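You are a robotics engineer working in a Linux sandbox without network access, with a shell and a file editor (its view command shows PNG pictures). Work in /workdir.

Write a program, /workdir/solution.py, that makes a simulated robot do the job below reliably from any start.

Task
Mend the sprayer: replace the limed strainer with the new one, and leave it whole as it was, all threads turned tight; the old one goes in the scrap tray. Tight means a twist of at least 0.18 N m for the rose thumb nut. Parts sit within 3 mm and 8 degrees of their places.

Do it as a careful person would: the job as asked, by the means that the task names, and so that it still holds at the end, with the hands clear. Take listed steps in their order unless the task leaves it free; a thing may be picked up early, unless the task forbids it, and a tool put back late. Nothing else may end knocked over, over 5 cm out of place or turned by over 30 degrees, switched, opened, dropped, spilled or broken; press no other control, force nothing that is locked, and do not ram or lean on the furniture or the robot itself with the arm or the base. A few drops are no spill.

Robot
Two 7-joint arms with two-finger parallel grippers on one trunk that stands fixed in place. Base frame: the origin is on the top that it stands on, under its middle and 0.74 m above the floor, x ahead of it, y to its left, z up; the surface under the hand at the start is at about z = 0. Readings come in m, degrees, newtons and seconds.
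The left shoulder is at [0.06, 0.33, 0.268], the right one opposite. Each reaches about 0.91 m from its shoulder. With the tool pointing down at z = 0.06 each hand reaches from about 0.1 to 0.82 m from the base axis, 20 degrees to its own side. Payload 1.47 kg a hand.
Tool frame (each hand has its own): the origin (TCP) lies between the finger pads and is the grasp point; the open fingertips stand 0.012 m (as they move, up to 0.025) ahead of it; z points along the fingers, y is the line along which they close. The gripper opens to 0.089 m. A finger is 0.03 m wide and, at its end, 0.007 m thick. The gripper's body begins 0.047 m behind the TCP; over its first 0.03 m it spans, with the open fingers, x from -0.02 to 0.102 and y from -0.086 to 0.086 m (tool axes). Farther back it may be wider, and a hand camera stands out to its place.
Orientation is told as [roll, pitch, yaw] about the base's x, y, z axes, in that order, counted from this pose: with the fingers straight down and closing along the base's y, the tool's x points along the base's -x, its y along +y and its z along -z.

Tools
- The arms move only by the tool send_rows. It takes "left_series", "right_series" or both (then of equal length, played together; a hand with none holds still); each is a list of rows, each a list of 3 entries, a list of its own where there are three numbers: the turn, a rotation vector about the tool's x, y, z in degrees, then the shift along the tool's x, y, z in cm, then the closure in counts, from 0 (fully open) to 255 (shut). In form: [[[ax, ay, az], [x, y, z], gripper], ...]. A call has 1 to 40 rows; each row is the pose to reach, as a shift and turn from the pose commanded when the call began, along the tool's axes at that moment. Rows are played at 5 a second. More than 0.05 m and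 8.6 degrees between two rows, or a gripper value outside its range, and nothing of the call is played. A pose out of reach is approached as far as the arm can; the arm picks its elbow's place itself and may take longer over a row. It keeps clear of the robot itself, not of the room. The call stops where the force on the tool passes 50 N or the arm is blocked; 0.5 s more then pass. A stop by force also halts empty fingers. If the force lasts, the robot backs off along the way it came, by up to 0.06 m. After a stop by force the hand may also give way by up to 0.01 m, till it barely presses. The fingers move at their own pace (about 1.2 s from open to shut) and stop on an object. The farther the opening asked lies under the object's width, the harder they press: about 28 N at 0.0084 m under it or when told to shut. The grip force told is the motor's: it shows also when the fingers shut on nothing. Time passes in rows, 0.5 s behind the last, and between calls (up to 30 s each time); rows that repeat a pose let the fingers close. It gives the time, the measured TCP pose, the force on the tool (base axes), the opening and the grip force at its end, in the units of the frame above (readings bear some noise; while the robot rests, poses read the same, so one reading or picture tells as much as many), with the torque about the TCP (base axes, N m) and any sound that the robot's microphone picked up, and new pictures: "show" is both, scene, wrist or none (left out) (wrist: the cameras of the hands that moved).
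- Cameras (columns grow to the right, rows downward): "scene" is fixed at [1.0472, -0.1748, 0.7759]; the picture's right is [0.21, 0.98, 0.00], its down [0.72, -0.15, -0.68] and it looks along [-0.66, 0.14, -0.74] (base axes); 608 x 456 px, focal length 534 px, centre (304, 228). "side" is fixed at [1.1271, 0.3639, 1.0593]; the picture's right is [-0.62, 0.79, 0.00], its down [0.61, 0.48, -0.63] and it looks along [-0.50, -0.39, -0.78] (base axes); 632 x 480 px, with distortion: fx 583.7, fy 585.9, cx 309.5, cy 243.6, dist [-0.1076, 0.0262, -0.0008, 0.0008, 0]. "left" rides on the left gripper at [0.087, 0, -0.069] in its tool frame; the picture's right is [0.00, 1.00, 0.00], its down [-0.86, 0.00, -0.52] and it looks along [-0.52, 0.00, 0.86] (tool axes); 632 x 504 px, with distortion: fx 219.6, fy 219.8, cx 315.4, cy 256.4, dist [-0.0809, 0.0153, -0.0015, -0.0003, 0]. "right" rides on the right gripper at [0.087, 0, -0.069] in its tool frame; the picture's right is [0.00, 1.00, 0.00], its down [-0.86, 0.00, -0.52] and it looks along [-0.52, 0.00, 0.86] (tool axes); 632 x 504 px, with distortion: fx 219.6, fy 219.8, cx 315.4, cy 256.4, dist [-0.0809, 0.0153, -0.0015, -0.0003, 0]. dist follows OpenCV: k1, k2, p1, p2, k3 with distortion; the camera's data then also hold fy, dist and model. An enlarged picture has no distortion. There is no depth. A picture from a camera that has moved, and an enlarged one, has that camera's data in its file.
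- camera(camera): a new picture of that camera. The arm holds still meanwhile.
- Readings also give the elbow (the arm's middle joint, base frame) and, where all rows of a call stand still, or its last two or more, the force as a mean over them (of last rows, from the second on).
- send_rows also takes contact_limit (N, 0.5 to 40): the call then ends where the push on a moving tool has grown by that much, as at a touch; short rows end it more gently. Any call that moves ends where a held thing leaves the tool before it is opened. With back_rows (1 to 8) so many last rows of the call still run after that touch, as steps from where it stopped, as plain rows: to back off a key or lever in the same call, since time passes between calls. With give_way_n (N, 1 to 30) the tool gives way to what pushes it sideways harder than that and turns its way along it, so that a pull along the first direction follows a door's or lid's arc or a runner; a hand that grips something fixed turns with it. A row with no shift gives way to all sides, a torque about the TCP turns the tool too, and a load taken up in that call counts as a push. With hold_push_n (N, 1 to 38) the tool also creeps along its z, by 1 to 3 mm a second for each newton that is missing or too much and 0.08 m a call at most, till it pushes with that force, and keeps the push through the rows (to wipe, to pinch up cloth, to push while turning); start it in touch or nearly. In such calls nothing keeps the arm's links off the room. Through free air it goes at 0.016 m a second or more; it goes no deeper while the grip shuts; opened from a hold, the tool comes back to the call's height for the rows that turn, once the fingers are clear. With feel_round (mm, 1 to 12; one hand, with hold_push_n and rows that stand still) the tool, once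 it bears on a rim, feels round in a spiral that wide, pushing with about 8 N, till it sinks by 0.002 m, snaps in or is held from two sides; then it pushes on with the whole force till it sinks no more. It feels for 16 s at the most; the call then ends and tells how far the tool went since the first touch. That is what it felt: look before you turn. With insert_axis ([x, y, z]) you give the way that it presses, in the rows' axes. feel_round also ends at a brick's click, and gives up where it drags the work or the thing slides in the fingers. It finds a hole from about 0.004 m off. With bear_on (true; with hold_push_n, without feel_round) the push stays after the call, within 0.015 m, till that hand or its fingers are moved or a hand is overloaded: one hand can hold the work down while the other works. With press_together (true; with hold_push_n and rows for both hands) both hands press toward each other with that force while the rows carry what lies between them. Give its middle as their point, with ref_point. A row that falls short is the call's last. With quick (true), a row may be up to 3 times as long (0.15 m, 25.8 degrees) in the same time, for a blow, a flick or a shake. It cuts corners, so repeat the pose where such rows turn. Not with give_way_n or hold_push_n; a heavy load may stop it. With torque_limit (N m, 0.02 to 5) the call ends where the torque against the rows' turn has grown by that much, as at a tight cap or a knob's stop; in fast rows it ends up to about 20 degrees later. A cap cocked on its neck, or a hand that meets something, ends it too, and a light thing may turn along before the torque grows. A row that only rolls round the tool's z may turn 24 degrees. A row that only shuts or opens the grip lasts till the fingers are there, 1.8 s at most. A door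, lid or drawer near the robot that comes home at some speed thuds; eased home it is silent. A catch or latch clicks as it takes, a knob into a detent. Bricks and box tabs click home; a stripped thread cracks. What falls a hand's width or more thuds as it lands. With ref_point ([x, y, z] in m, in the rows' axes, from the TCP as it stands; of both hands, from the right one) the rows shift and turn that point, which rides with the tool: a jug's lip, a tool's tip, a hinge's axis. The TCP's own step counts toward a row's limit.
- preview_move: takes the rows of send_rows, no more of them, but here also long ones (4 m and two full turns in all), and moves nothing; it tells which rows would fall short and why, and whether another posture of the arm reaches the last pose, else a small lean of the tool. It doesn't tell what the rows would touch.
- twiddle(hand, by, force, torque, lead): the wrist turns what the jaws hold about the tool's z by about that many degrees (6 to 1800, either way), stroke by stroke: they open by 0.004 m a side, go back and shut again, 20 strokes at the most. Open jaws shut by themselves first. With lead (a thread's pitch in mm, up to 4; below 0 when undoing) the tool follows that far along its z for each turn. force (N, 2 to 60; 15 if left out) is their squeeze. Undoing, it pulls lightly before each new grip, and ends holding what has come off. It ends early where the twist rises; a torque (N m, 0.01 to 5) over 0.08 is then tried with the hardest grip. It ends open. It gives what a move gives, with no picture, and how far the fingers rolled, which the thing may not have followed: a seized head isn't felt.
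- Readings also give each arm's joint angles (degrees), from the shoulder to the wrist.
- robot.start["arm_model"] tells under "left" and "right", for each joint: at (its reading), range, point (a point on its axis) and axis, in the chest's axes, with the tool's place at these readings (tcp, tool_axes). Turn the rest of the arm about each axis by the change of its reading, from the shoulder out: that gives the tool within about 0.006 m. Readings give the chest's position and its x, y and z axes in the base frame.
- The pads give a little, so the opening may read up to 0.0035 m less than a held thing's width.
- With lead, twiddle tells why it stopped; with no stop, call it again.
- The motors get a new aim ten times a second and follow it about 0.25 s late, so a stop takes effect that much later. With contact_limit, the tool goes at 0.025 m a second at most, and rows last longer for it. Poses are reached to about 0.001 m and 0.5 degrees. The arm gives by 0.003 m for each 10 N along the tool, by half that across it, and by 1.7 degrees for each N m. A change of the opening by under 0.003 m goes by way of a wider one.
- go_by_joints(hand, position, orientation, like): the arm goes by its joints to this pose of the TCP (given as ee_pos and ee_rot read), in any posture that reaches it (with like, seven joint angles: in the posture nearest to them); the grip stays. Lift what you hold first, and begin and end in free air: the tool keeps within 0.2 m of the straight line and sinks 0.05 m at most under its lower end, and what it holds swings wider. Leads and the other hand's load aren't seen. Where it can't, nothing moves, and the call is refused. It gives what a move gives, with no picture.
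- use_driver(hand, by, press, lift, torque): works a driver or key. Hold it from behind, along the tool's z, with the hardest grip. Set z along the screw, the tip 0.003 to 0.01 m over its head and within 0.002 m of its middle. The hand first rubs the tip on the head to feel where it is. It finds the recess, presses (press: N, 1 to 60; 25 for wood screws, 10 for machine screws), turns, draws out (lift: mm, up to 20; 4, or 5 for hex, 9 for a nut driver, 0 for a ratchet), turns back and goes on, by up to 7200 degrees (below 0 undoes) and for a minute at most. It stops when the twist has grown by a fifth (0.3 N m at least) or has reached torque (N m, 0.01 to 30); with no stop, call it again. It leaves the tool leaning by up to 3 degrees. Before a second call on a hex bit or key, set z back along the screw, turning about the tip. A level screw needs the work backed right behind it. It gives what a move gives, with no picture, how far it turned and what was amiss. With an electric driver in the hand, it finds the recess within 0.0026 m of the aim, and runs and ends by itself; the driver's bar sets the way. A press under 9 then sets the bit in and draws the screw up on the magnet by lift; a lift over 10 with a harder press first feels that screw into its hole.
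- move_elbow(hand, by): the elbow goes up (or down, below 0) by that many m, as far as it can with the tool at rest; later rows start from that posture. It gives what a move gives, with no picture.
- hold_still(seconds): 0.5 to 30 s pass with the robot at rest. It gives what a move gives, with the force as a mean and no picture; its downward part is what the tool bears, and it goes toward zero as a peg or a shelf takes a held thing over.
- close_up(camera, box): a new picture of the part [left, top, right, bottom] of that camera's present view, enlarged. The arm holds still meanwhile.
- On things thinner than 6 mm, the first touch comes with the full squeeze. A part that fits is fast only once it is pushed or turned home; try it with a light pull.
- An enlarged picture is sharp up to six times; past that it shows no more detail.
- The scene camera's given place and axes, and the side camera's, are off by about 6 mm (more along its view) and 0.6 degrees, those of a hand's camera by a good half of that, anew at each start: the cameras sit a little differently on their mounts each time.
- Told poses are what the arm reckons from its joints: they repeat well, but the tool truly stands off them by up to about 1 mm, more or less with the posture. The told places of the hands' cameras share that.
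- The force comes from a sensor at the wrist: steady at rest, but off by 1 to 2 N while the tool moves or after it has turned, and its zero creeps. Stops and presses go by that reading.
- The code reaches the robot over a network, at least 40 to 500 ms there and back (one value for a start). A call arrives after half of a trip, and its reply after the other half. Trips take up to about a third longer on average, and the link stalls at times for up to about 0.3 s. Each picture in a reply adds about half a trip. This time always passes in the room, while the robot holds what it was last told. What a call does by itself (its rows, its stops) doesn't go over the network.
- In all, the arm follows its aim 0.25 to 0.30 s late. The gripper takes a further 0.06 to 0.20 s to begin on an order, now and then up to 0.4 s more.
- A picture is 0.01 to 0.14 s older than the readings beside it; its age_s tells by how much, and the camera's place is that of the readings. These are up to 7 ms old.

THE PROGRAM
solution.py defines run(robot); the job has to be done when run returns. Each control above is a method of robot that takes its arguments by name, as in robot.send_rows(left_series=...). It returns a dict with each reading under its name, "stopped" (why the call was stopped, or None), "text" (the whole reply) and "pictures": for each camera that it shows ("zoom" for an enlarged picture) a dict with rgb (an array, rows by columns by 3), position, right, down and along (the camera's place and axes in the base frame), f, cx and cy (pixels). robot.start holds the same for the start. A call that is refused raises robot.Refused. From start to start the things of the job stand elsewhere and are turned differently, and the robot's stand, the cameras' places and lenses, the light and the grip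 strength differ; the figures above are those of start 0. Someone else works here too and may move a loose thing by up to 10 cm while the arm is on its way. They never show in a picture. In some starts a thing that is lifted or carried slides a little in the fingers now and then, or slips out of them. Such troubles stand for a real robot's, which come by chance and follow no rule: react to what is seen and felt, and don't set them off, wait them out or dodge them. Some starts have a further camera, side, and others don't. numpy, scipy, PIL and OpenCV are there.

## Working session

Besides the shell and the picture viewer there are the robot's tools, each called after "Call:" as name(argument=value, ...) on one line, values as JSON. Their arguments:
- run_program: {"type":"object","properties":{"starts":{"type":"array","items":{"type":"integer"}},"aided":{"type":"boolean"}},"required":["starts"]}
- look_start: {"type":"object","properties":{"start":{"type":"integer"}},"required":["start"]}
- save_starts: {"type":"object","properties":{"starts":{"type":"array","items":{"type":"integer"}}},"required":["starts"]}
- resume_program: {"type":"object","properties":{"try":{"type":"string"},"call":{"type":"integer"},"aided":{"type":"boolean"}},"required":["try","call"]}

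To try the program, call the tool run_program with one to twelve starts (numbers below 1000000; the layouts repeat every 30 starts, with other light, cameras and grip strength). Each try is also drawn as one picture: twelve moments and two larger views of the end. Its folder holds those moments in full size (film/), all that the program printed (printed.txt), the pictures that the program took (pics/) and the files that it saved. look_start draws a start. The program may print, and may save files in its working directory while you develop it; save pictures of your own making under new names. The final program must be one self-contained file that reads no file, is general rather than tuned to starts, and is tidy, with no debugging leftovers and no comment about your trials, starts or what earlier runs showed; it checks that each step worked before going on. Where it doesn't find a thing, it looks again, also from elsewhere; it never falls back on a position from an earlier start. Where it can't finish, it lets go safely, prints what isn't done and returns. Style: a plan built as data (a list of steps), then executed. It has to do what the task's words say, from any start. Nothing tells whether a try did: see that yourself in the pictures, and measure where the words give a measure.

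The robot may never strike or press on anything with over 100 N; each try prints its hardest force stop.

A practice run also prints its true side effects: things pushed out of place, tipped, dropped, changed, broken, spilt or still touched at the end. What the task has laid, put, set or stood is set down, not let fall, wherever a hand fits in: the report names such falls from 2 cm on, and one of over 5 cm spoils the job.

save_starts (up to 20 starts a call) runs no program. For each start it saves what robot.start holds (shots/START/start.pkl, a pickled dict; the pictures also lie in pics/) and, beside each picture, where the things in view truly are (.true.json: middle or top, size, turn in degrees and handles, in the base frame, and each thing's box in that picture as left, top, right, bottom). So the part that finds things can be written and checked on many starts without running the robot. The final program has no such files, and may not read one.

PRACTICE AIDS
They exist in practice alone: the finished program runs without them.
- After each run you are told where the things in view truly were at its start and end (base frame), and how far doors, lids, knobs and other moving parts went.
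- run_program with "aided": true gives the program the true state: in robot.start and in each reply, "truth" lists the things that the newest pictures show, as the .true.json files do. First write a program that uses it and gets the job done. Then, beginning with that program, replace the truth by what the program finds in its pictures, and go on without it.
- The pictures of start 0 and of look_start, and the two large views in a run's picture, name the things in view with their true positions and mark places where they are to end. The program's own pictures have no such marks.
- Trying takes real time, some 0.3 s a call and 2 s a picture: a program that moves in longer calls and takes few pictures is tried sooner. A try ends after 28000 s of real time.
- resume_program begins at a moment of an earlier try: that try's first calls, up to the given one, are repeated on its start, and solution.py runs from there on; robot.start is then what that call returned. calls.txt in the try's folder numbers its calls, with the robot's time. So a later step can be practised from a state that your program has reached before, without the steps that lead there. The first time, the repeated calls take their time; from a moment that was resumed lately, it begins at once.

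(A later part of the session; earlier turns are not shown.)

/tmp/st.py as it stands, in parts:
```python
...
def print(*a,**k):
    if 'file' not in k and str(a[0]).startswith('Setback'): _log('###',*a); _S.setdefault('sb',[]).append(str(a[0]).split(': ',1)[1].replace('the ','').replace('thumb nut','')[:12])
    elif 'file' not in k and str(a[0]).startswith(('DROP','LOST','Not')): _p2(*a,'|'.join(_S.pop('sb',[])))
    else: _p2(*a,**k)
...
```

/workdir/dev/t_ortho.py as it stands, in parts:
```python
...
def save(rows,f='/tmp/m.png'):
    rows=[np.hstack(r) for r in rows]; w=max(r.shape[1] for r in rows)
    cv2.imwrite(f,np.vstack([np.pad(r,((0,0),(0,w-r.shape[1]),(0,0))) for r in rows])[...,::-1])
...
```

View /workdir/runs/041_start319/film.png

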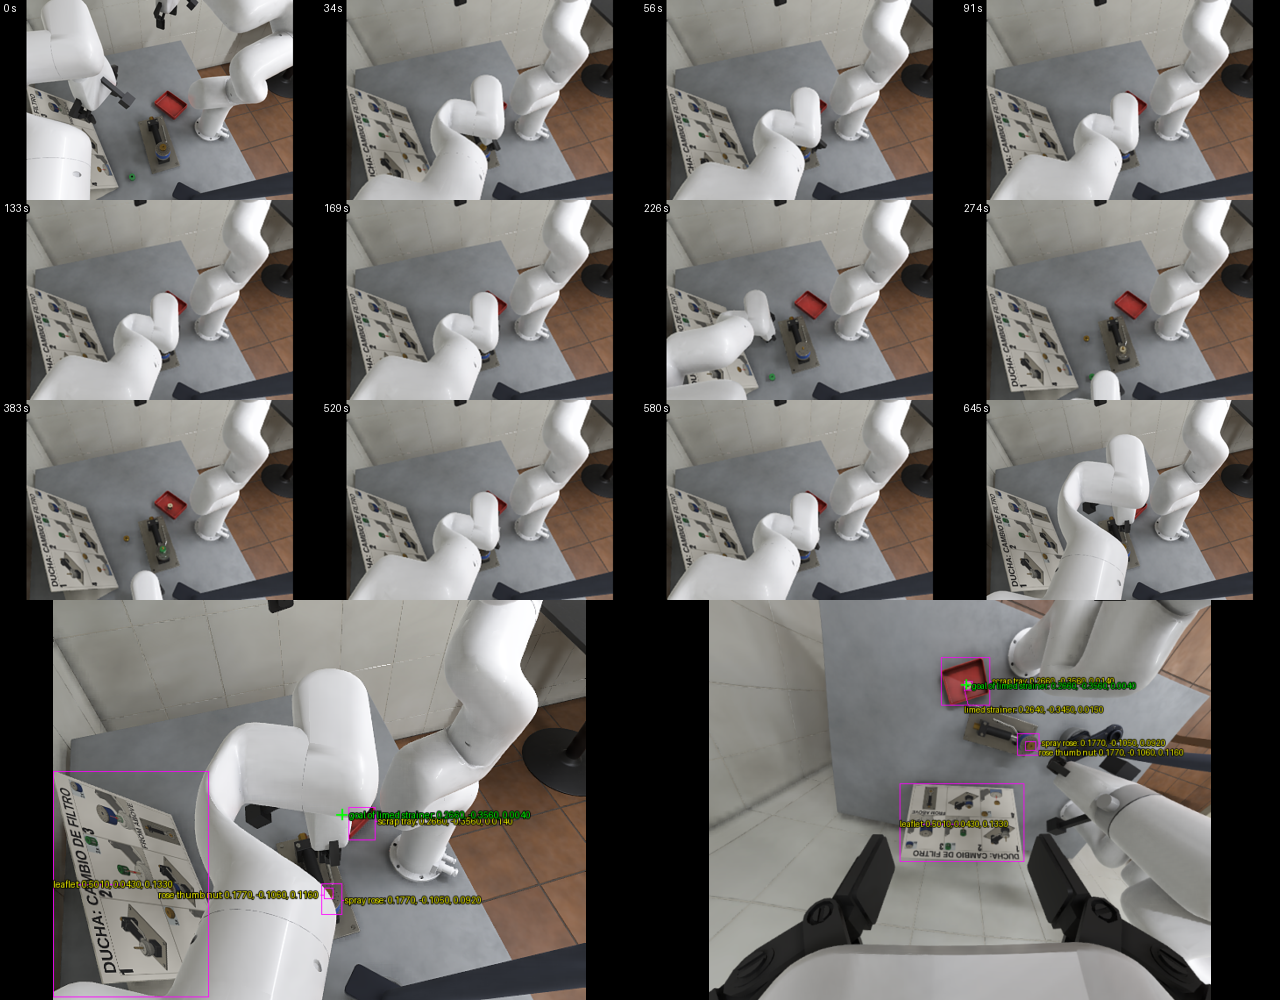

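View /workdir/runs/041_start324/film.png

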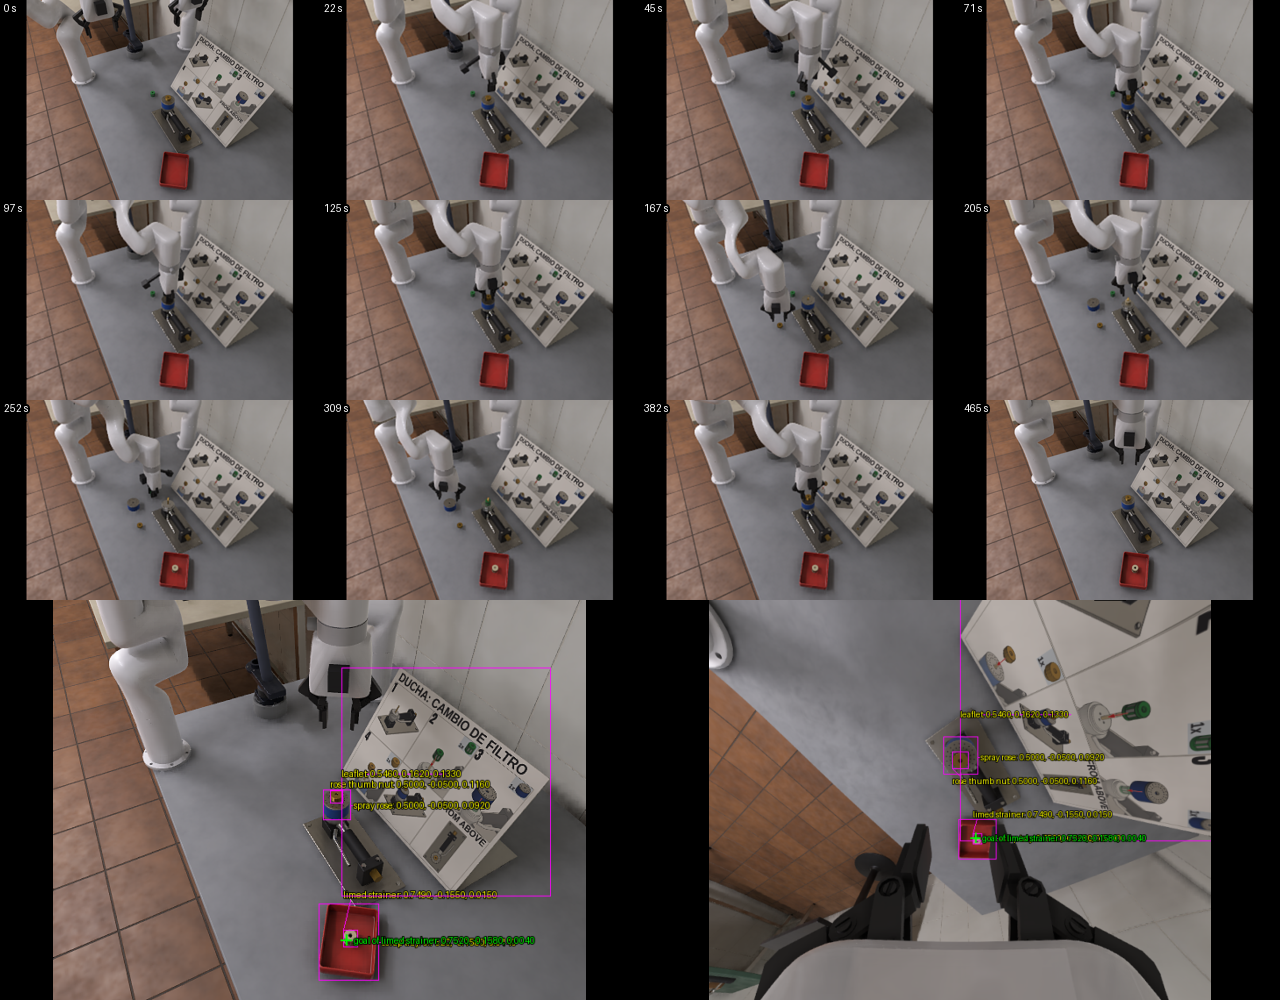

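```bash
cd /workdir; ls runs/041_start326; head -5 runs/041_start326/calls.txt | cut -c1-250
```

```text
calls.txt
film
film.png
pics
printed.txt
solution.py
1 0.3 s close_up
2 5.4 s close_up
3 6.2 s preview_move
4 7.6 s send_rows
5 7.7 s preview_move
```

Call:
run_program(starts=[300,301,302,303,304,305,306,307,308], aided=false)

```text
start 300: the program ran to its end; ended at 476 s after 304 calls; force stops 0; side effects: none; picture: runs/042_start300/film.png
truly, at the start (base frame, m): new strainer middle [0.265, 0.057, 0.011], turned 170.0 degrees; spray rose middle [0.4, -0.05, 0.092], turned -90.0 degrees; rose thumb nut middle [0.4, -0.05, 0.116], turned -90.0 degrees; gun scrap top [0.675, -0.04, 0.004], turned -4.0 degrees; leaflet middle [0.544, 0.205, 0.133], turned 13.0 degrees; scrap tray middle [0.675, -0.04, 0.014], turned -4.0 degrees
truly, at the end (base frame, m): new strainer middle [0.4, -0.049, 0.092], turned 140.0 degrees; spray rose middle [0.399, -0.05, 0.092], turned -80.0 degrees; rose thumb nut middle [0.4, -0.05, 0.116], turned 159.0 degrees; limed strainer middle [0.676, -0.036, 0.015], turned -153.0 degrees; gun scrap top [0.675, -0.04, 0.004], turned -4.0 degrees; leaflet middle [0.544, 0.205, 0.133], turned 13.0 degrees; scrap tray middle [0.675, -0.04, 0.014], turned -4.0 degrees
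Done: find the things on the bench.
Done: bring a hand over the sprayer.
Done: measure the sprayer.
Done: undo the thumb nut and lay it aside.
Setback while trying to lift the rose off and lay it aside: the rose left the fingers.
Done: lift the rose off and lay it aside.
Done: put the limed strainer in the scrap tray.
Done: put the new strainer on the stud.
Done: put the rose back.
Done: put the thumb nut back.
Done: run the thumb nut down its thread.
The thumb nut is down on the rose, turned to 0.27 N m.
Done: turn the thumb nut tight.
Done: take the hand clear.

start 301: the program ran to its end; ended at 485 s after 294 calls; force stops 0; side effects: none; picture: runs/042_start301/film.png
truly, at the start (base frame, m): new strainer middle [0.843, -0.002, 0.011], turned -98.0 degrees; spray rose middle [0.6, 0.05, 0.092], turned 90.0 degrees; rose thumb nut middle [0.6, 0.05, 0.116], turned 90.0 degrees; gun scrap top [0.243, 0.124, 0.004], turned 163.0 degrees; leaflet middle [0.462, -0.145, 0.133], turned 176.0 degrees; scrap tray middle [0.243, 0.124, 0.014], turned 163.0 degrees
truly, at the end (base frame, m): new strainer middle [0.6, 0.049, 0.092], turned -158.0 degrees; spray rose middle [0.6, 0.051, 0.092], turned 90.0 degrees; rose thumb nut middle [0.6, 0.05, 0.116], turned -11.0 degrees; limed strainer middle [0.245, 0.128, 0.015], turned 48.0 degrees; gun scrap top [0.243, 0.124, 0.004], turned 163.0 degrees; leaflet middle [0.462, -0.145, 0.133], turned 176.0 degrees; scrap tray middle [0.243, 0.124, 0.014], turned 163.0 degrees
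Done: find the things on the bench.
Done: bring a hand over the sprayer.
Done: measure the sprayer.
Done: undo the thumb nut and lay it aside.
Done: lift the rose off and lay it aside.
Done: put the limed strainer in the scrap tray.
Done: put the new strainer on the stud.
Done: put the rose back.
Done: put the thumb nut back.
Done: run the thumb nut down its thread.
The thumb nut is down on the rose, turned to 0.27 N m.
Done: turn the thumb nut tight.
Done: take the hand clear.

start 302: the program ran to its end; ended at 460 s after 271 calls; force stops 0; side effects: none; picture: runs/042_start302/film.png
truly, at the start (base frame, m): new strainer middle [0.276, -0.047, 0.011], turned 39.0 degrees; spray rose middle [0.4, -0.05, 0.092], turned -90.0 degrees; rose thumb nut middle [0.4, -0.05, 0.116], turned -90.0 degrees; gun scrap top [0.709, -0.055, 0.004], turned -15.0 degrees; leaflet middle [0.354, 0.133, 0.133], turned 5.0 degrees
truly, at the end (base frame, m): new strainer middle [0.4, -0.051, 0.092], turned 24.0 degrees; spray rose middle [0.4, -0.05, 0.092], turned -86.0 degrees; rose thumb nut middle [0.4, -0.05, 0.116], turned 161.0 degrees; limed strainer middle [0.713, -0.051, 0.015], turned 164.0 degrees; gun scrap top [0.709, -0.055, 0.004], turned -15.0 degrees; leaflet middle [0.354, 0.133, 0.133], turned 5.0 degrees; scrap tray middle [0.709, -0.055, 0.014], turned -15.0 degrees
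Done: find the things on the bench.
Done: bring a hand over the sprayer.
Done: measure the sprayer.
Done: undo the thumb nut and lay it aside.
Done: lift the rose off and lay it aside.
Done: put the limed strainer in the scrap tray.
Done: put the new strainer on the stud.
Done: put the rose back.
Done: put the thumb nut back.
Done: run the thumb nut down its thread.
The thumb nut is down on the rose, turned to 0.25 N m.
Done: turn the thumb nut tight.
Done: take the hand clear.

start 303: the program ran to its end; ended at 467 s after 295 calls; force stops 0; side effects: none; picture: runs/042_start303/film.png
truly, at the start (base frame, m): new strainer middle [0.725, 0.104, 0.011], turned 160.0 degrees; spray rose middle [0.6, 0.05, 0.092], turned 90.0 degrees; rose thumb nut middle [0.6, 0.05, 0.116], turned 90.0 degrees; gun scrap top [0.303, 0.173, 0.004], turned 156.0 degrees; scrap tray middle [0.303, 0.173, 0.014], turned 156.0 degrees; leaflet middle [0.61, -0.139, 0.133], turned 175.0 degrees
truly, at the end (base frame, m): new strainer middle [0.6, 0.05, 0.092], turned 145.0 degrees; spray rose middle [0.601, 0.05, 0.092], turned 97.0 degrees; rose thumb nut middle [0.6, 0.05, 0.116], turned -19.0 degrees; limed strainer middle [0.306, 0.179, 0.015], turned 42.0 degrees; gun scrap top [0.303, 0.173, 0.004], turned 156.0 degrees; leaflet middle [0.61, -0.139, 0.133], turned 175.0 degrees; scrap tray middle [0.303, 0.173, 0.014], turned 156.0 degrees
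Done: find the things on the bench.
Done: bring a hand over the sprayer.
Done: measure the sprayer.
Done: undo the thumb nut and lay it aside.
Setback while trying to lift the rose off and lay it aside: the rose left the fingers.
Done: lift the rose off and lay it aside.
Done: put the limed strainer in the scrap tray.
Done: put the new strainer on the stud.
Done: put the rose back.
Done: put the thumb nut back.
Done: run the thumb nut down its thread.
The thumb nut is down on the rose, turned to 0.29 N m.
Done: turn the thumb nut tight.
Done: take the hand clear.

start 304: the program ran to its end; ended at 456 s after 311 calls; force stops 0; side effects: none; picture: runs/042_start304/film.png
truly, at the start (base frame, m): new strainer middle [0.246, 0.141, 0.011], turned -67.0 degrees; spray rose middle [0.2, 0.05, 0.092], turned -180.0 degrees; rose thumb nut middle [0.2, 0.05, 0.116], turned -180.0 degrees; gun scrap top [0.254, -0.271, 0.004], turned -76.0 degrees; leaflet middle [0.496, 0.052, 0.133], turned -100.0 degrees; scrap tray middle [0.254, -0.271, 0.014], turned -76.0 degrees
truly, at the end (base frame, m): new strainer middle [0.201, 0.051, 0.092], turned -82.0 degrees; spray rose middle [0.2, 0.051, 0.092], turned -175.0 degrees; rose thumb nut middle [0.2, 0.05, 0.116], turned 67.0 degrees; limed strainer middle [0.257, -0.269, 0.015], turned -174.0 degrees; gun scrap top [0.254, -0.271, 0.004], turned -76.0 degrees; leaflet middle [0.496, 0.052, 0.133], turned -100.0 degrees
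Done: find the things on the bench.
Done: bring a hand over the sprayer.
Done: measure the sprayer.
Done: undo the thumb nut and lay it aside.
Setback while trying to lift the rose off and lay it aside: the rose left the fingers.
Done: lift the rose off and lay it aside.
Done: put the limed strainer in the scrap tray.
Done: put the new strainer on the stud.
Done: put the rose back.
Done: put the thumb nut back.
Done: run the thumb nut down its thread.
The thumb nut is down on the rose, turned to 0.35 N m.
Done: turn the thumb nut tight.
Done: take the hand clear.

start 305: the program ran to its end; ended at 478 s after 281 calls; force stops 0; side effects: none; picture: runs/042_start305/film.png
truly, at the start (base frame, m): new strainer middle [0.582, 0.218, 0.011], turned 144.0 degrees; spray rose middle [0.6, 0.05, 0.092], turned 90.0 degrees; rose thumb nut middle [0.6, 0.05, 0.116], turned 90.0 degrees; gun scrap top [0.291, 0.178, 0.004], turned 167.0 degrees; scrap tray middle [0.291, 0.178, 0.014], turned 167.0 degrees; leaflet middle [0.59, -0.191, 0.133], turned 160.0 degrees
truly, at the end (base frame, m): new strainer middle [0.6, 0.051, 0.092], turned 129.0 degrees; spray rose middle [0.6, 0.051, 0.092], turned 90.0 degrees; rose thumb nut middle [0.6, 0.05, 0.116], turned -13.0 degrees; limed strainer middle [0.293, 0.183, 0.015], turned 63.0 degrees; gun scrap top [0.291, 0.178, 0.004], turned 167.0 degrees; leaflet middle [0.59, -0.191, 0.133], turned 160.0 degrees; scrap tray middle [0.291, 0.178, 0.014], turned 167.0 degrees
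Done: find the things on the bench.
Done: bring a hand over the sprayer.
Done: measure the sprayer.
Done: undo the thumb nut and lay it aside.
Done: lift the rose off and lay it aside.
Done: put the limed strainer in the scrap tray.
Done: put the new strainer on the stud.
Done: put the rose back.
Done: put the thumb nut back.
Done: run the thumb nut down its thread.
The thumb nut is down on the rose, turned to 0.26 N m.
Done: turn the thumb nut tight.
Done: take the hand clear.

start 306: the program ran to its end; ended at 452 s after 294 calls; force stops 0; side effects: none; picture: runs/042_start306/film.png
truly, at the start (base frame, m): new strainer middle [0.214, -0.248, 0.011], turned 89.0 degrees; spray rose middle [0.1, -0.15, 0.092], turned 0.0 degrees; rose thumb nut middle [0.1, -0.15, 0.116], turned 0.0 degrees; gun scrap top [0.189, 0.155, 0.004], turned 118.0 degrees
truly, at the end (base frame, m): new strainer middle [0.1, -0.15, 0.092], turned 135.0 degrees; spray rose middle [0.1, -0.15, 0.092], turned 0.0 degrees; rose thumb nut middle [0.1, -0.15, 0.116], turned 179.0 degrees; limed strainer middle [0.186, 0.155, 0.015], turned -2.0 degrees; gun scrap top [0.189, 0.155, 0.004], turned 118.0 degrees; leaflet middle [-0.217, -0.072, 0.133], turned 74.0 degrees; scrap tray middle [0.189, 0.155, 0.014], turned 118.0 degrees
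Done: find the things on the bench.
Done: bring a hand over the sprayer.
Done: measure the sprayer.
Setback while trying to undo the thumb nut and lay it aside: the thumb nut left the fingers.
Done: undo the thumb nut and lay it aside.
Done: lift the rose off and lay it aside.
Done: put the limed strainer in the scrap tray.
Done: put the new strainer on the stud.
Done: put the rose back.
Done: put the thumb nut back.
Done: run the thumb nut down its thread.
The thumb nut is down on the rose, turned to 0.29 N m.
Done: turn the thumb nut tight.
Done: take the hand clear.

start 307: the program ran to its end; ended at 421 s after 271 calls; force stops 0; side effects: none; picture: runs/042_start307/film.png
truly, at the start (base frame, m): new strainer middle [0.69, 0.082, 0.011], turned 128.0 degrees; spray rose middle [0.6, 0.05, 0.092], turned 90.0 degrees; rose thumb nut middle [0.6, 0.05, 0.116], turned 90.0 degrees; gun scrap top [0.274, 0.137, 0.004], turned 177.0 degrees; leaflet middle [0.645, -0.181, 0.133], turned 175.0 degrees; scrap tray middle [0.274, 0.137, 0.014], turned 177.0 degrees
truly, at the end (base frame, m): new strainer middle [0.601, 0.05, 0.092], turned 128.0 degrees; spray rose middle [0.6, 0.05, 0.092], turned 90.0 degrees; rose thumb nut middle [0.6, 0.05, 0.116], turned -13.0 degrees; limed strainer middle [0.275, 0.14, 0.015], turned 77.0 degrees; gun scrap top [0.274, 0.137, 0.004], turned 177.0 degrees; leaflet middle [0.645, -0.181, 0.133], turned 175.0 degrees; scrap tray middle [0.274, 0.137, 0.014], turned 177.0 degrees
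Done: find the things on the bench.
Done: bring a hand over the sprayer.
Done: measure the sprayer.
Done: undo the thumb nut and lay it aside.
Done: lift the rose off and lay it aside.
Done: put the limed strainer in the scrap tray.
Done: put the new strainer on the stud.
Done: put the rose back.
Done: put the thumb nut back.
Done: run the thumb nut down its thread.
The thumb nut is down on the rose, turned to 0.27 N m.
Done: turn the thumb nut tight.
Done: take the hand clear.

start 308: the program ran to its end; ended at 491 s after 272 calls; force stops 0; side effects: none; picture: runs/042_start308/film.png
truly, at the start (base frame, m): new strainer middle [0.259, -0.038, 0.011], turned 50.0 degrees; spray rose middle [0.177, -0.106, 0.092], turned -135.0 degrees; rose thumb nut middle [0.177, -0.106, 0.116], turned -135.0 degrees; gun scrap top [0.341, -0.348, 0.004], turned -57.0 degrees; leaflet middle [0.431, 0.018, 0.133], turned -53.0 degrees; scrap tray middle [0.341, -0.348, 0.014], turned -57.0 degrees
truly, at the end (base frame, m): new strainer middle [0.177, -0.106, 0.092], turned 50.0 degrees; spray rose middle [0.177, -0.105, 0.092], turned -135.0 degrees; rose thumb nut middle [0.177, -0.106, 0.116], turned 67.0 degrees; limed strainer middle [0.345, -0.347, 0.015], turned 99.0 degrees; gun scrap top [0.341, -0.348, 0.004], turned -57.0 degrees; leaflet middle [0.431, 0.018, 0.133], turned -53.0 degrees; scrap tray middle [0.341, -0.348, 0.014], turned -57.0 degrees
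Done: find the things on the bench.
Done: bring a hand over the sprayer.
Done: measure the sprayer.
Done: undo the thumb nut and lay it aside.
Done: lift the rose off and lay it aside.
Done: put the limed strainer in the scrap tray.
Done: put the new strainer on the stud.
Done: put the rose back.
Done: put the thumb nut back.
Done: run the thumb nut down its thread.
The thumb nut is down on the rose, turned to 0.30 N m.
Done: turn the thumb nut tight.
Done: take the hand clear.
```

Call:
run_program(starts=[309,310,311,312,313,314,315,316,317], aided=false)

```text
start 309: the program ran to its end; ended at 475 s after 287 calls; force stops 0; side effects: none; picture: runs/043_start309/film.png
truly, at the start (base frame, m): new strainer middle [0.076, -0.089, 0.011], turned -94.0 degrees; spray rose middle [0.25, -0.15, 0.092], turned -180.0 degrees; rose thumb nut middle [0.25, -0.15, 0.116], turned -180.0 degrees; gun scrap top [0.248, -0.446, 0.004], turned -120.0 degrees; scrap tray middle [0.248, -0.446, 0.014], turned -120.0 degrees; leaflet middle [0.544, -0.298, 0.133], turned -69.0 degrees
truly, at the end (base frame, m): spray rose middle [0.25, -0.151, 0.092], turned -175.0 degrees; rose thumb nut middle [0.25, -0.15, 0.116], turned 72.0 degrees; limed strainer middle [0.252, -0.448, 0.015], turned -19.0 degrees; gun scrap top [0.248, -0.446, 0.004], turned -120.0 degrees; leaflet middle [0.544, -0.298, 0.133], turned -69.0 degrees; scrap tray middle [0.248, -0.446, 0.014], turned -120.0 degrees
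Done: find the things on the bench.
Done: bring a hand over the sprayer.
Done: measure the sprayer.
Done: undo the thumb nut and lay it aside.
Done: lift the rose off and lay it aside.
Done: put the limed strainer in the scrap tray.
Done: put the new strainer on the stud.
Done: put the rose back.
Done: put the thumb nut back.
Done: run the thumb nut down its thread.
The thumb nut is down on the rose, turned to 0.31 N m.
Done: turn the thumb nut tight.
Done: take the hand clear.

start 310: the program ran to its end; ended at 395 s after 259 calls; force stops 0; side effects: none; picture: runs/043_start310/film.png
truly, at the start (base frame, m): new strainer middle [0.664, 0.224, 0.011], turned 55.0 degrees; spray rose middle [0.5, 0.05, 0.092], turned 90.0 degrees; rose thumb nut middle [0.5, 0.05, 0.116], turned 90.0 degrees; gun scrap top [0.183, 0.131, 0.004], turned -180.0 degrees; leaflet middle [0.574, -0.139, 0.133], turned -168.0 degrees; scrap tray middle [0.183, 0.131, 0.014], turned -180.0 degrees
truly, at the end (base frame, m): spray rose middle [0.501, 0.05, 0.092], turned 91.0 degrees; rose thumb nut middle [0.5, 0.05, 0.116], turned -27.0 degrees; limed strainer middle [0.183, 0.134, 0.015], turned 63.0 degrees; gun scrap top [0.183, 0.131, 0.004], turned -180.0 degrees; leaflet middle [0.574, -0.139, 0.133], turned -168.0 degrees
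Done: find the things on the bench.
Done: bring a hand over the sprayer.
Done: measure the sprayer.
Done: undo the thumb nut and lay it aside.
Done: lift the rose off and lay it aside.
Done: put the limed strainer in the scrap tray.
Done: put the new strainer on the stud.
Done: put the rose back.
Done: put the thumb nut back.
Done: run the thumb nut down its thread.
The thumb nut is down on the rose, turned to 0.30 N m.
Done: turn the thumb nut tight.
Done: take the hand clear.

start 311: the program ran to its end; ended at 473 s after 270 calls; force stops 0; side effects: none; picture: runs/043_start311/film.png
truly, at the start (base frame, m): new strainer middle [0.706, 0.039, 0.011], turned -180.0 degrees; spray rose middle [0.6, 0.05, 0.092], turned 90.0 degrees; rose thumb nut middle [0.6, 0.05, 0.116], turned 90.0 degrees; gun scrap top [0.25, -0.049, 0.004], turned 150.0 degrees; scrap tray middle [0.25, -0.049, 0.014], turned 150.0 degrees; leaflet middle [0.636, -0.143, 0.133], turned 169.0 degrees
truly, at the end (base frame, m): new strainer middle [0.6, 0.049, 0.092], turned -180.0 degrees; spray rose middle [0.6, 0.05, 0.092], turned 91.0 degrees; rose thumb nut middle [0.6, 0.05, 0.116], turned -16.0 degrees; limed strainer middle [0.251, -0.05, 0.015], turned -125.0 degrees; gun scrap top [0.25, -0.049, 0.004], turned 150.0 degrees; leaflet middle [0.636, -0.143, 0.133], turned 169.0 degrees
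Done: find the things on the bench.
Done: bring a hand over the sprayer.
Done: measure the sprayer.
Done: undo the thumb nut and lay it aside.
Done: lift the rose off and lay it aside.
Done: put the limed strainer in the scrap tray.
Done: put the new strainer on the stud.
Done: put the rose back.
Done: put the thumb nut back.
Done: run the thumb nut down its thread.
The thumb nut is down on the rose, turned to 0.30 N m.
Done: turn the thumb nut tight.
Done: take the hand clear.

start 312: the program ran to its end; ended at 529 s after 291 calls; force stops 0; side effects: none; picture: runs/043_start312/film.png
truly, at the start (base frame, m): new strainer middle [0.384, -0.021, 0.011], turned 175.0 degrees; spray rose middle [0.5, -0.05, 0.092], turned -90.0 degrees; rose thumb nut middle [0.5, -0.05, 0.116], turned -90.0 degrees; gun scrap top [0.727, -0.18, 0.004], turned 0.0 degrees; leaflet middle [0.649, 0.192, 0.133], turned -3.0 degrees
truly, at the end (base frame, m): new strainer middle [0.5, -0.049, 0.092], turned 160.0 degrees; spray rose middle [0.5, -0.05, 0.092], turned -89.0 degrees; rose thumb nut middle [0.5, -0.05, 0.116], turned 166.0 degrees; limed strainer middle [0.729, -0.172, 0.015], turned -176.0 degrees; gun scrap top [0.727, -0.18, 0.004], turned 0.0 degrees; leaflet middle [0.649, 0.192, 0.133], turned -3.0 degrees; scrap tray middle [0.727, -0.18, 0.014], turned 0.0 degrees
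Done: find the things on the bench.
Done: bring a hand over the sprayer.
Done: measure the sprayer.
Done: undo the thumb nut and lay it aside.
Done: lift the rose off and lay it aside.
Done: put the limed strainer in the scrap tray.
Done: put the new strainer on the stud.
Done: put the rose back.
Done: put the thumb nut back.
Done: run the thumb nut down its thread.
The thumb nut is down on the rose, turned to 0.27 N m.
Done: turn the thumb nut tight.
Done: take the hand clear.

start 313: the program ran to its end; ended at 601 s after 320 calls; force stops 0; side effects: none; picture: runs/043_start313/film.png
truly, at the start (base frame, m): new strainer middle [0.332, -0.083, 0.011], turned 168.0 degrees; spray rose middle [0.25, -0.1, 0.092], turned -180.0 degrees; rose thumb nut middle [0.25, -0.1, 0.116], turned -180.0 degrees; gun scrap top [0.195, -0.373, 0.004], turned -80.0 degrees; leaflet middle [0.55, -0.095, 0.133], turned -73.0 degrees; scrap tray middle [0.195, -0.373, 0.014], turned -80.0 degrees
truly, at the end (base frame, m): new strainer middle [0.249, -0.1, 0.092], turned 153.0 degrees; spray rose middle [0.251, -0.1, 0.092], turned 153.0 degrees; rose thumb nut middle [0.25, -0.1, 0.116], turned 59.0 degrees; limed strainer middle [0.199, -0.371, 0.015], turned 144.0 degrees; gun scrap top [0.195, -0.373, 0.004], turned -80.0 degrees; leaflet middle [0.55, -0.095, 0.133], turned -73.0 degrees; scrap tray middle [0.195, -0.373, 0.014], turned -80.0 degrees
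Done: find the things on the bench.
Done: bring a hand over the sprayer.
Done: measure the sprayer.
Done: undo the thumb nut and lay it aside.
Done: lift the rose off and lay it aside.
Done: put the limed strainer in the scrap tray.
Done: put the new strainer on the stud.
Setback while trying to put the rose back: the rose left the fingers.
Done: put the rose back.
Done: put the thumb nut back.
Done: run the thumb nut down its thread.
The thumb nut is down on the rose, turned to 0.27 N m.
Done: turn the thumb nut tight.
Done: take the hand clear.

start 314: the program ran to its end; ended at 517 s after 277 calls; force stops 0; side effects: none; picture: runs/043_start314/film.png
truly, at the start (base frame, m): new strainer middle [0.105, -0.112, 0.011], turned -67.0 degrees; spray rose middle [0.25, -0.15, 0.092], turned -180.0 degrees; rose thumb nut middle [0.25, -0.15, 0.116], turned -180.0 degrees; gun scrap top [0.254, -0.452, 0.004], turned -69.0 degrees; scrap tray middle [0.254, -0.452, 0.014], turned -69.0 degrees; leaflet middle [0.483, -0.282, 0.133], turned -93.0 degrees
truly, at the end (base frame, m): new strainer middle [0.25, -0.149, 0.092], turned -97.0 degrees; spray rose middle [0.25, -0.151, 0.092], turned -179.0 degrees; rose thumb nut middle [0.25, -0.15, 0.116], turned 72.0 degrees; limed strainer middle [0.258, -0.452, 0.015], turned 15.0 degrees; gun scrap top [0.254, -0.452, 0.004], turned -69.0 degrees; leaflet middle [0.483, -0.282, 0.133], turned -93.0 degrees; scrap tray middle [0.254, -0.452, 0.014], turned -69.0 degrees
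Done: find the things on the bench.
Done: bring a hand over the sprayer.
Done: measure the sprayer.
Done: undo the thumb nut and lay it aside.
Done: lift the rose off and lay it aside.
Done: put the limed strainer in the scrap tray.
Done: put the new strainer on the stud.
Done: put the rose back.
Done: put the thumb nut back.
Done: run the thumb nut down its thread.
The thumb nut is down on the rose, turned to 0.28 N m.
Done: turn the thumb nut tight.
Done: take the hand clear.

start 315: the program ran to its end; ended at 453 s after 288 calls; force stops 0; side effects: none; picture: runs/043_start315/film.png
truly, at the start (base frame, m): new strainer middle [0.808, 0.094, 0.011], turned -32.0 degrees; spray rose middle [0.6, 0.05, 0.092], turned 90.0 degrees; rose thumb nut middle [0.6, 0.05, 0.116], turned 90.0 degrees; gun scrap top [0.28, -0.026, 0.004], turned -153.0 degrees; scrap tray middle [0.28, -0.026, 0.014], turned -153.0 degrees; leaflet middle [0.61, -0.218, 0.133], turned -164.0 degrees
truly, at the end (base frame, m): new strainer middle [0.601, 0.05, 0.092], turned -2.0 degrees; spray rose middle [0.6, 0.05, 0.092], turned 90.0 degrees; rose thumb nut middle [0.6, 0.05, 0.116], turned -13.0 degrees; limed strainer middle [0.28, -0.028, 0.015], turned -76.0 degrees; gun scrap top [0.28, -0.026, 0.004], turned -153.0 degrees; leaflet middle [0.61, -0.218, 0.133], turned -164.0 degrees; scrap tray middle [0.28, -0.026, 0.014], turned -153.0 degrees
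Done: find the things on the bench.
Done: bring a hand over the sprayer.
Done: measure the sprayer.
Done: undo the thumb nut and lay it aside.
Done: lift the rose off and lay it aside.
Done: put the limed strainer in the scrap tray.
Done: put the new strainer on the stud.
Done: put the rose back.
Done: put the thumb nut back.
Done: run the thumb nut down its thread.
The thumb nut is down on the rose, turned to 0.26 N m.
Done: turn the thumb nut tight.
Done: take the hand clear.

start 316: the program ran to its end; ended at 515 s after 271 calls; force stops 0; side effects: none; picture: runs/043_start316/film.png
truly, at the start (base frame, m): new strainer middle [0.292, -0.151, 0.011], turned 78.0 degrees; spray rose middle [0.5, -0.05, 0.092], turned -90.0 degrees; rose thumb nut middle [0.5, -0.05, 0.116], turned -90.0 degrees; gun scrap top [0.847, -0.122, 0.004], turned 23.0 degrees; leaflet middle [0.537, 0.206, 0.133], turned 17.0 degrees
truly, at the end (base frame, m): new strainer middle [0.5, -0.049, 0.092], turned 78.0 degrees; spray rose middle [0.5, -0.05, 0.092], turned -91.0 degrees; rose thumb nut middle [0.5, -0.05, 0.116], turned 164.0 degrees; limed strainer middle [0.842, -0.119, 0.015], turned 118.0 degrees; gun scrap top [0.847, -0.122, 0.004], turned 23.0 degrees; leaflet middle [0.537, 0.206, 0.133], turned 17.0 degrees
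Done: find the things on the bench.
Done: bring a hand over the sprayer.
Done: measure the sprayer.
Done: undo the thumb nut and lay it aside.
Done: lift the rose off and lay it aside.
Done: put the limed strainer in the scrap tray.
Done: put the new strainer on the stud.
Done: put the rose back.
Done: put the thumb nut back.
Done: run the thumb nut down its thread.
The thumb nut is down on the rose, turned to 0.27 N m.
Done: turn the thumb nut tight.
Done: take the hand clear.

start 317: the program ran to its end; ended at 418 s after 266 calls; force stops 0; side effects: none; picture: runs/043_start317/film.png
truly, at the start (base frame, m): new strainer middle [0.302, 0.221, 0.011], turned 31.0 degrees; spray rose middle [0.248, 0.177, 0.092], turned 135.0 degrees; rose thumb nut middle [0.248, 0.177, 0.116], turned 135.0 degrees; gun scrap top [0.093, -0.145, 0.004], turned -123.0 degrees; leaflet middle [0.493, 0.047, 0.133], turned -148.0 degrees
truly, at the end (base frame, m): new strainer middle [0.248, 0.176, 0.092], turned 5.0 degrees; spray rose middle [0.247, 0.177, 0.092], turned 135.0 degrees; rose thumb nut middle [0.248, 0.177, 0.116], turned 113.0 degrees; limed strainer middle [0.099, -0.155, 0.015], turned 22.0 degrees; gun scrap top [0.093, -0.145, 0.004], turned -123.0 degrees; leaflet middle [0.493, 0.047, 0.133], turned -148.0 degrees
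Done: find the things on the bench.
Done: bring a hand over the sprayer.
Done: measure the sprayer.
Done: undo the thumb nut and lay it aside.
Done: lift the rose off and lay it aside.
Done: put the limed strainer in the scrap tray.
Done: put the new strainer on the stud.
Done: put the rose back.
Done: put the thumb nut back.
Done: run the thumb nut down its thread.
The thumb nut is down on the rose, turned to 0.33 N m.
Done: turn the thumb nut tight.
Done: take the hand clear.
```

```bash
cd /workdir && ls runs/043_start309/pics | grep png | tr '\n' ' '; python - <<'E'
import glob
from PIL import Image, ImageDraw
W,H=200,160
sheet=Image.new('RGB',(W*8,H*4))
for r,run in enumerate(('043_start309','043_start310')):
    fs=sorted(glob.glob(f'runs/{run}/pics/*.png')+glob.glob(f'runs/{run}/pics/*.jpg'))[-16:]
    for i,f in enumerate(fs):
        im=Image.open(f).convert('RGB').resize((W,H)); ImageDraw.Draw(im).text((2,2),run[-3:]+' '+f.split('/')[-1][:-4],fill=(255,255,0))
        sheet.paste(im,((i%8)*W,(2*r+i//8)*H))
sheet.save('/tmp/check_309_310.png')
E
```

```text
000_left.png 000_right.png 000_scene.png 000_side.png 001_zoom.png 002_zoom.png 019_zoom.png 020_right.png 025_zoom.png 031_zoom.png 032_right.png 038_zoom.png 047_zoom.png 102_zoom.png 103_right.png 104_scene.png 105_side.png 110_zoom.png 115_zoom.png 119_zoom.png 125_zoom.png 133_zoom.png 134_right.png 135_scene.png 136_side.png 141_zoom.png 146_zoom.png 150_zoom.png 156_zoom.png 164_zoom.png 169_right.png 173_right.png 174_zoom.png 178_zoom.png 183_zoom.png 184_right.png 189_zoom.png 195_zoom.png 202_zoom.png 207_zoom.png 213_zoom.png 219_zoom.png 226_zoom.png 232_zoom.png 236_zoom.png 243_zoom.png 248_zoom.png 256_zoom.png 261_zoom.png 265_zoom.png 272_zoom.png 277_zoom.png 303_zoom.png 307_zoom.png 325_zoom.png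 
```

View /tmp/check_309_310.png

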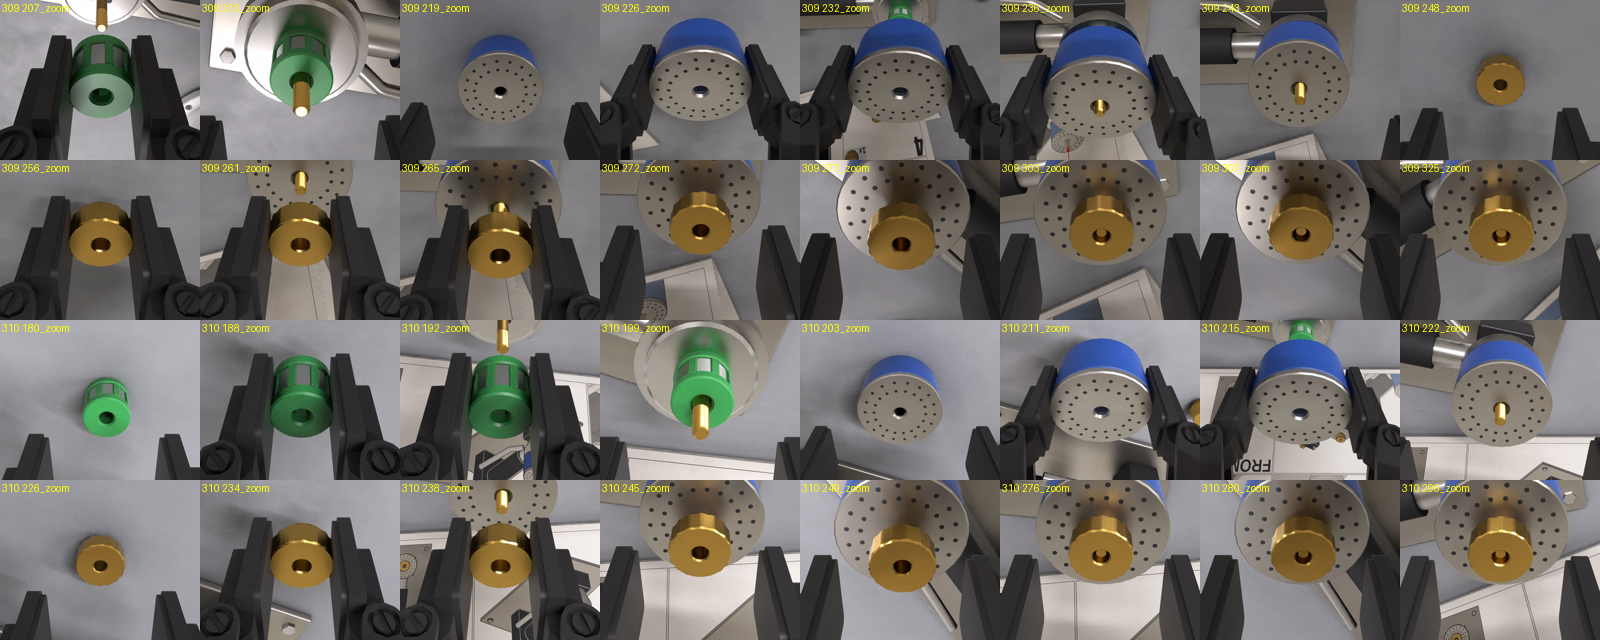

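```bash
cd /workdir && cmp solution.py runs/043_start317/solution.py && cmp solution.py runs/041_start318/solution.py && echo same-as-tried; grep -n -E '^(import|from) ' solution.py; grep -n -i -E 'truth|trial|practice|earlier|layout|debug|pickle|\bopen\(|imread|imwrite|np\.(load|save)|sleep' solution.py; grep -n 'print(' solution.py; python - <<'E'
import ast,re
s=open('solution.py').read(); t=ast.parse(s)
names=[n.name for n in ast.walk(t) if isinstance(n,(ast.FunctionDef,ast.ClassDef))]
for n in t.body:
    if isinstance(n,ast.Assign): names+=[x.id for tg in n.targets for x in ast.walk(tg) if isinstance(x,ast.Name)]
    if isinstance(n,(ast.Import,ast.ImportFrom)): names+=[a.asname or a.name for a in n.names]
print('unused:',[n for n in set(names) if len(re.findall(r'\b'+n+r'\b',s))<2 and not n.startswith('__')])
E
grep -h Setback runs/04[123]_start*/printed.txt | sed 's/.*: //' | sort | uniq -c; grep -ho 'to 0\.[0-9]* N m' runs/04[123]_start*/printed.txt | sort | sed -n '1p;$p'; grep -l 'Done: take the hand clear' runs/04[123]_start*/printed.txt | wc -l; grep -n '#' src/b_vision.py | cut -c1-140
```

```text
same-as-tried
10:from collections import defaultdict
11:from contextlib import suppress
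12:from dataclasses import dataclass, field
13:from functools import cache, cached_property
14:from itertools import cycle, product
15:from typing import Callable, NamedTuple
17:import cv2
18:import numpy as np
19:from scipy.spatial.transform import Rotation
1951:        print(f"The thumb nut is down on the rose, turned to {reached:.2f} N m.")
2025:            print(f"Setback while trying to {step.what}: {trouble}.")
2036:            print("Not done: " + "; ".join(rest.what for rest in PLAN[index:-1] or PLAN[-1:]) + ".")
2038:        print(f"Done: {step.what}.")
unused: []
      1 the fingers did not get hold of the new strainer.
      6 the rose left the fingers.
      1 the thumb nut left the fingers.
to 0.25 N m
to 0.35 N m
30
3:# --------------------------------------------------------------------- seeing
210:    # Glare can bleach a top face, so one of the rankings asks for little colour.
239:        # From above, a part with its boss upward also shows all the edges of an upright one.
```

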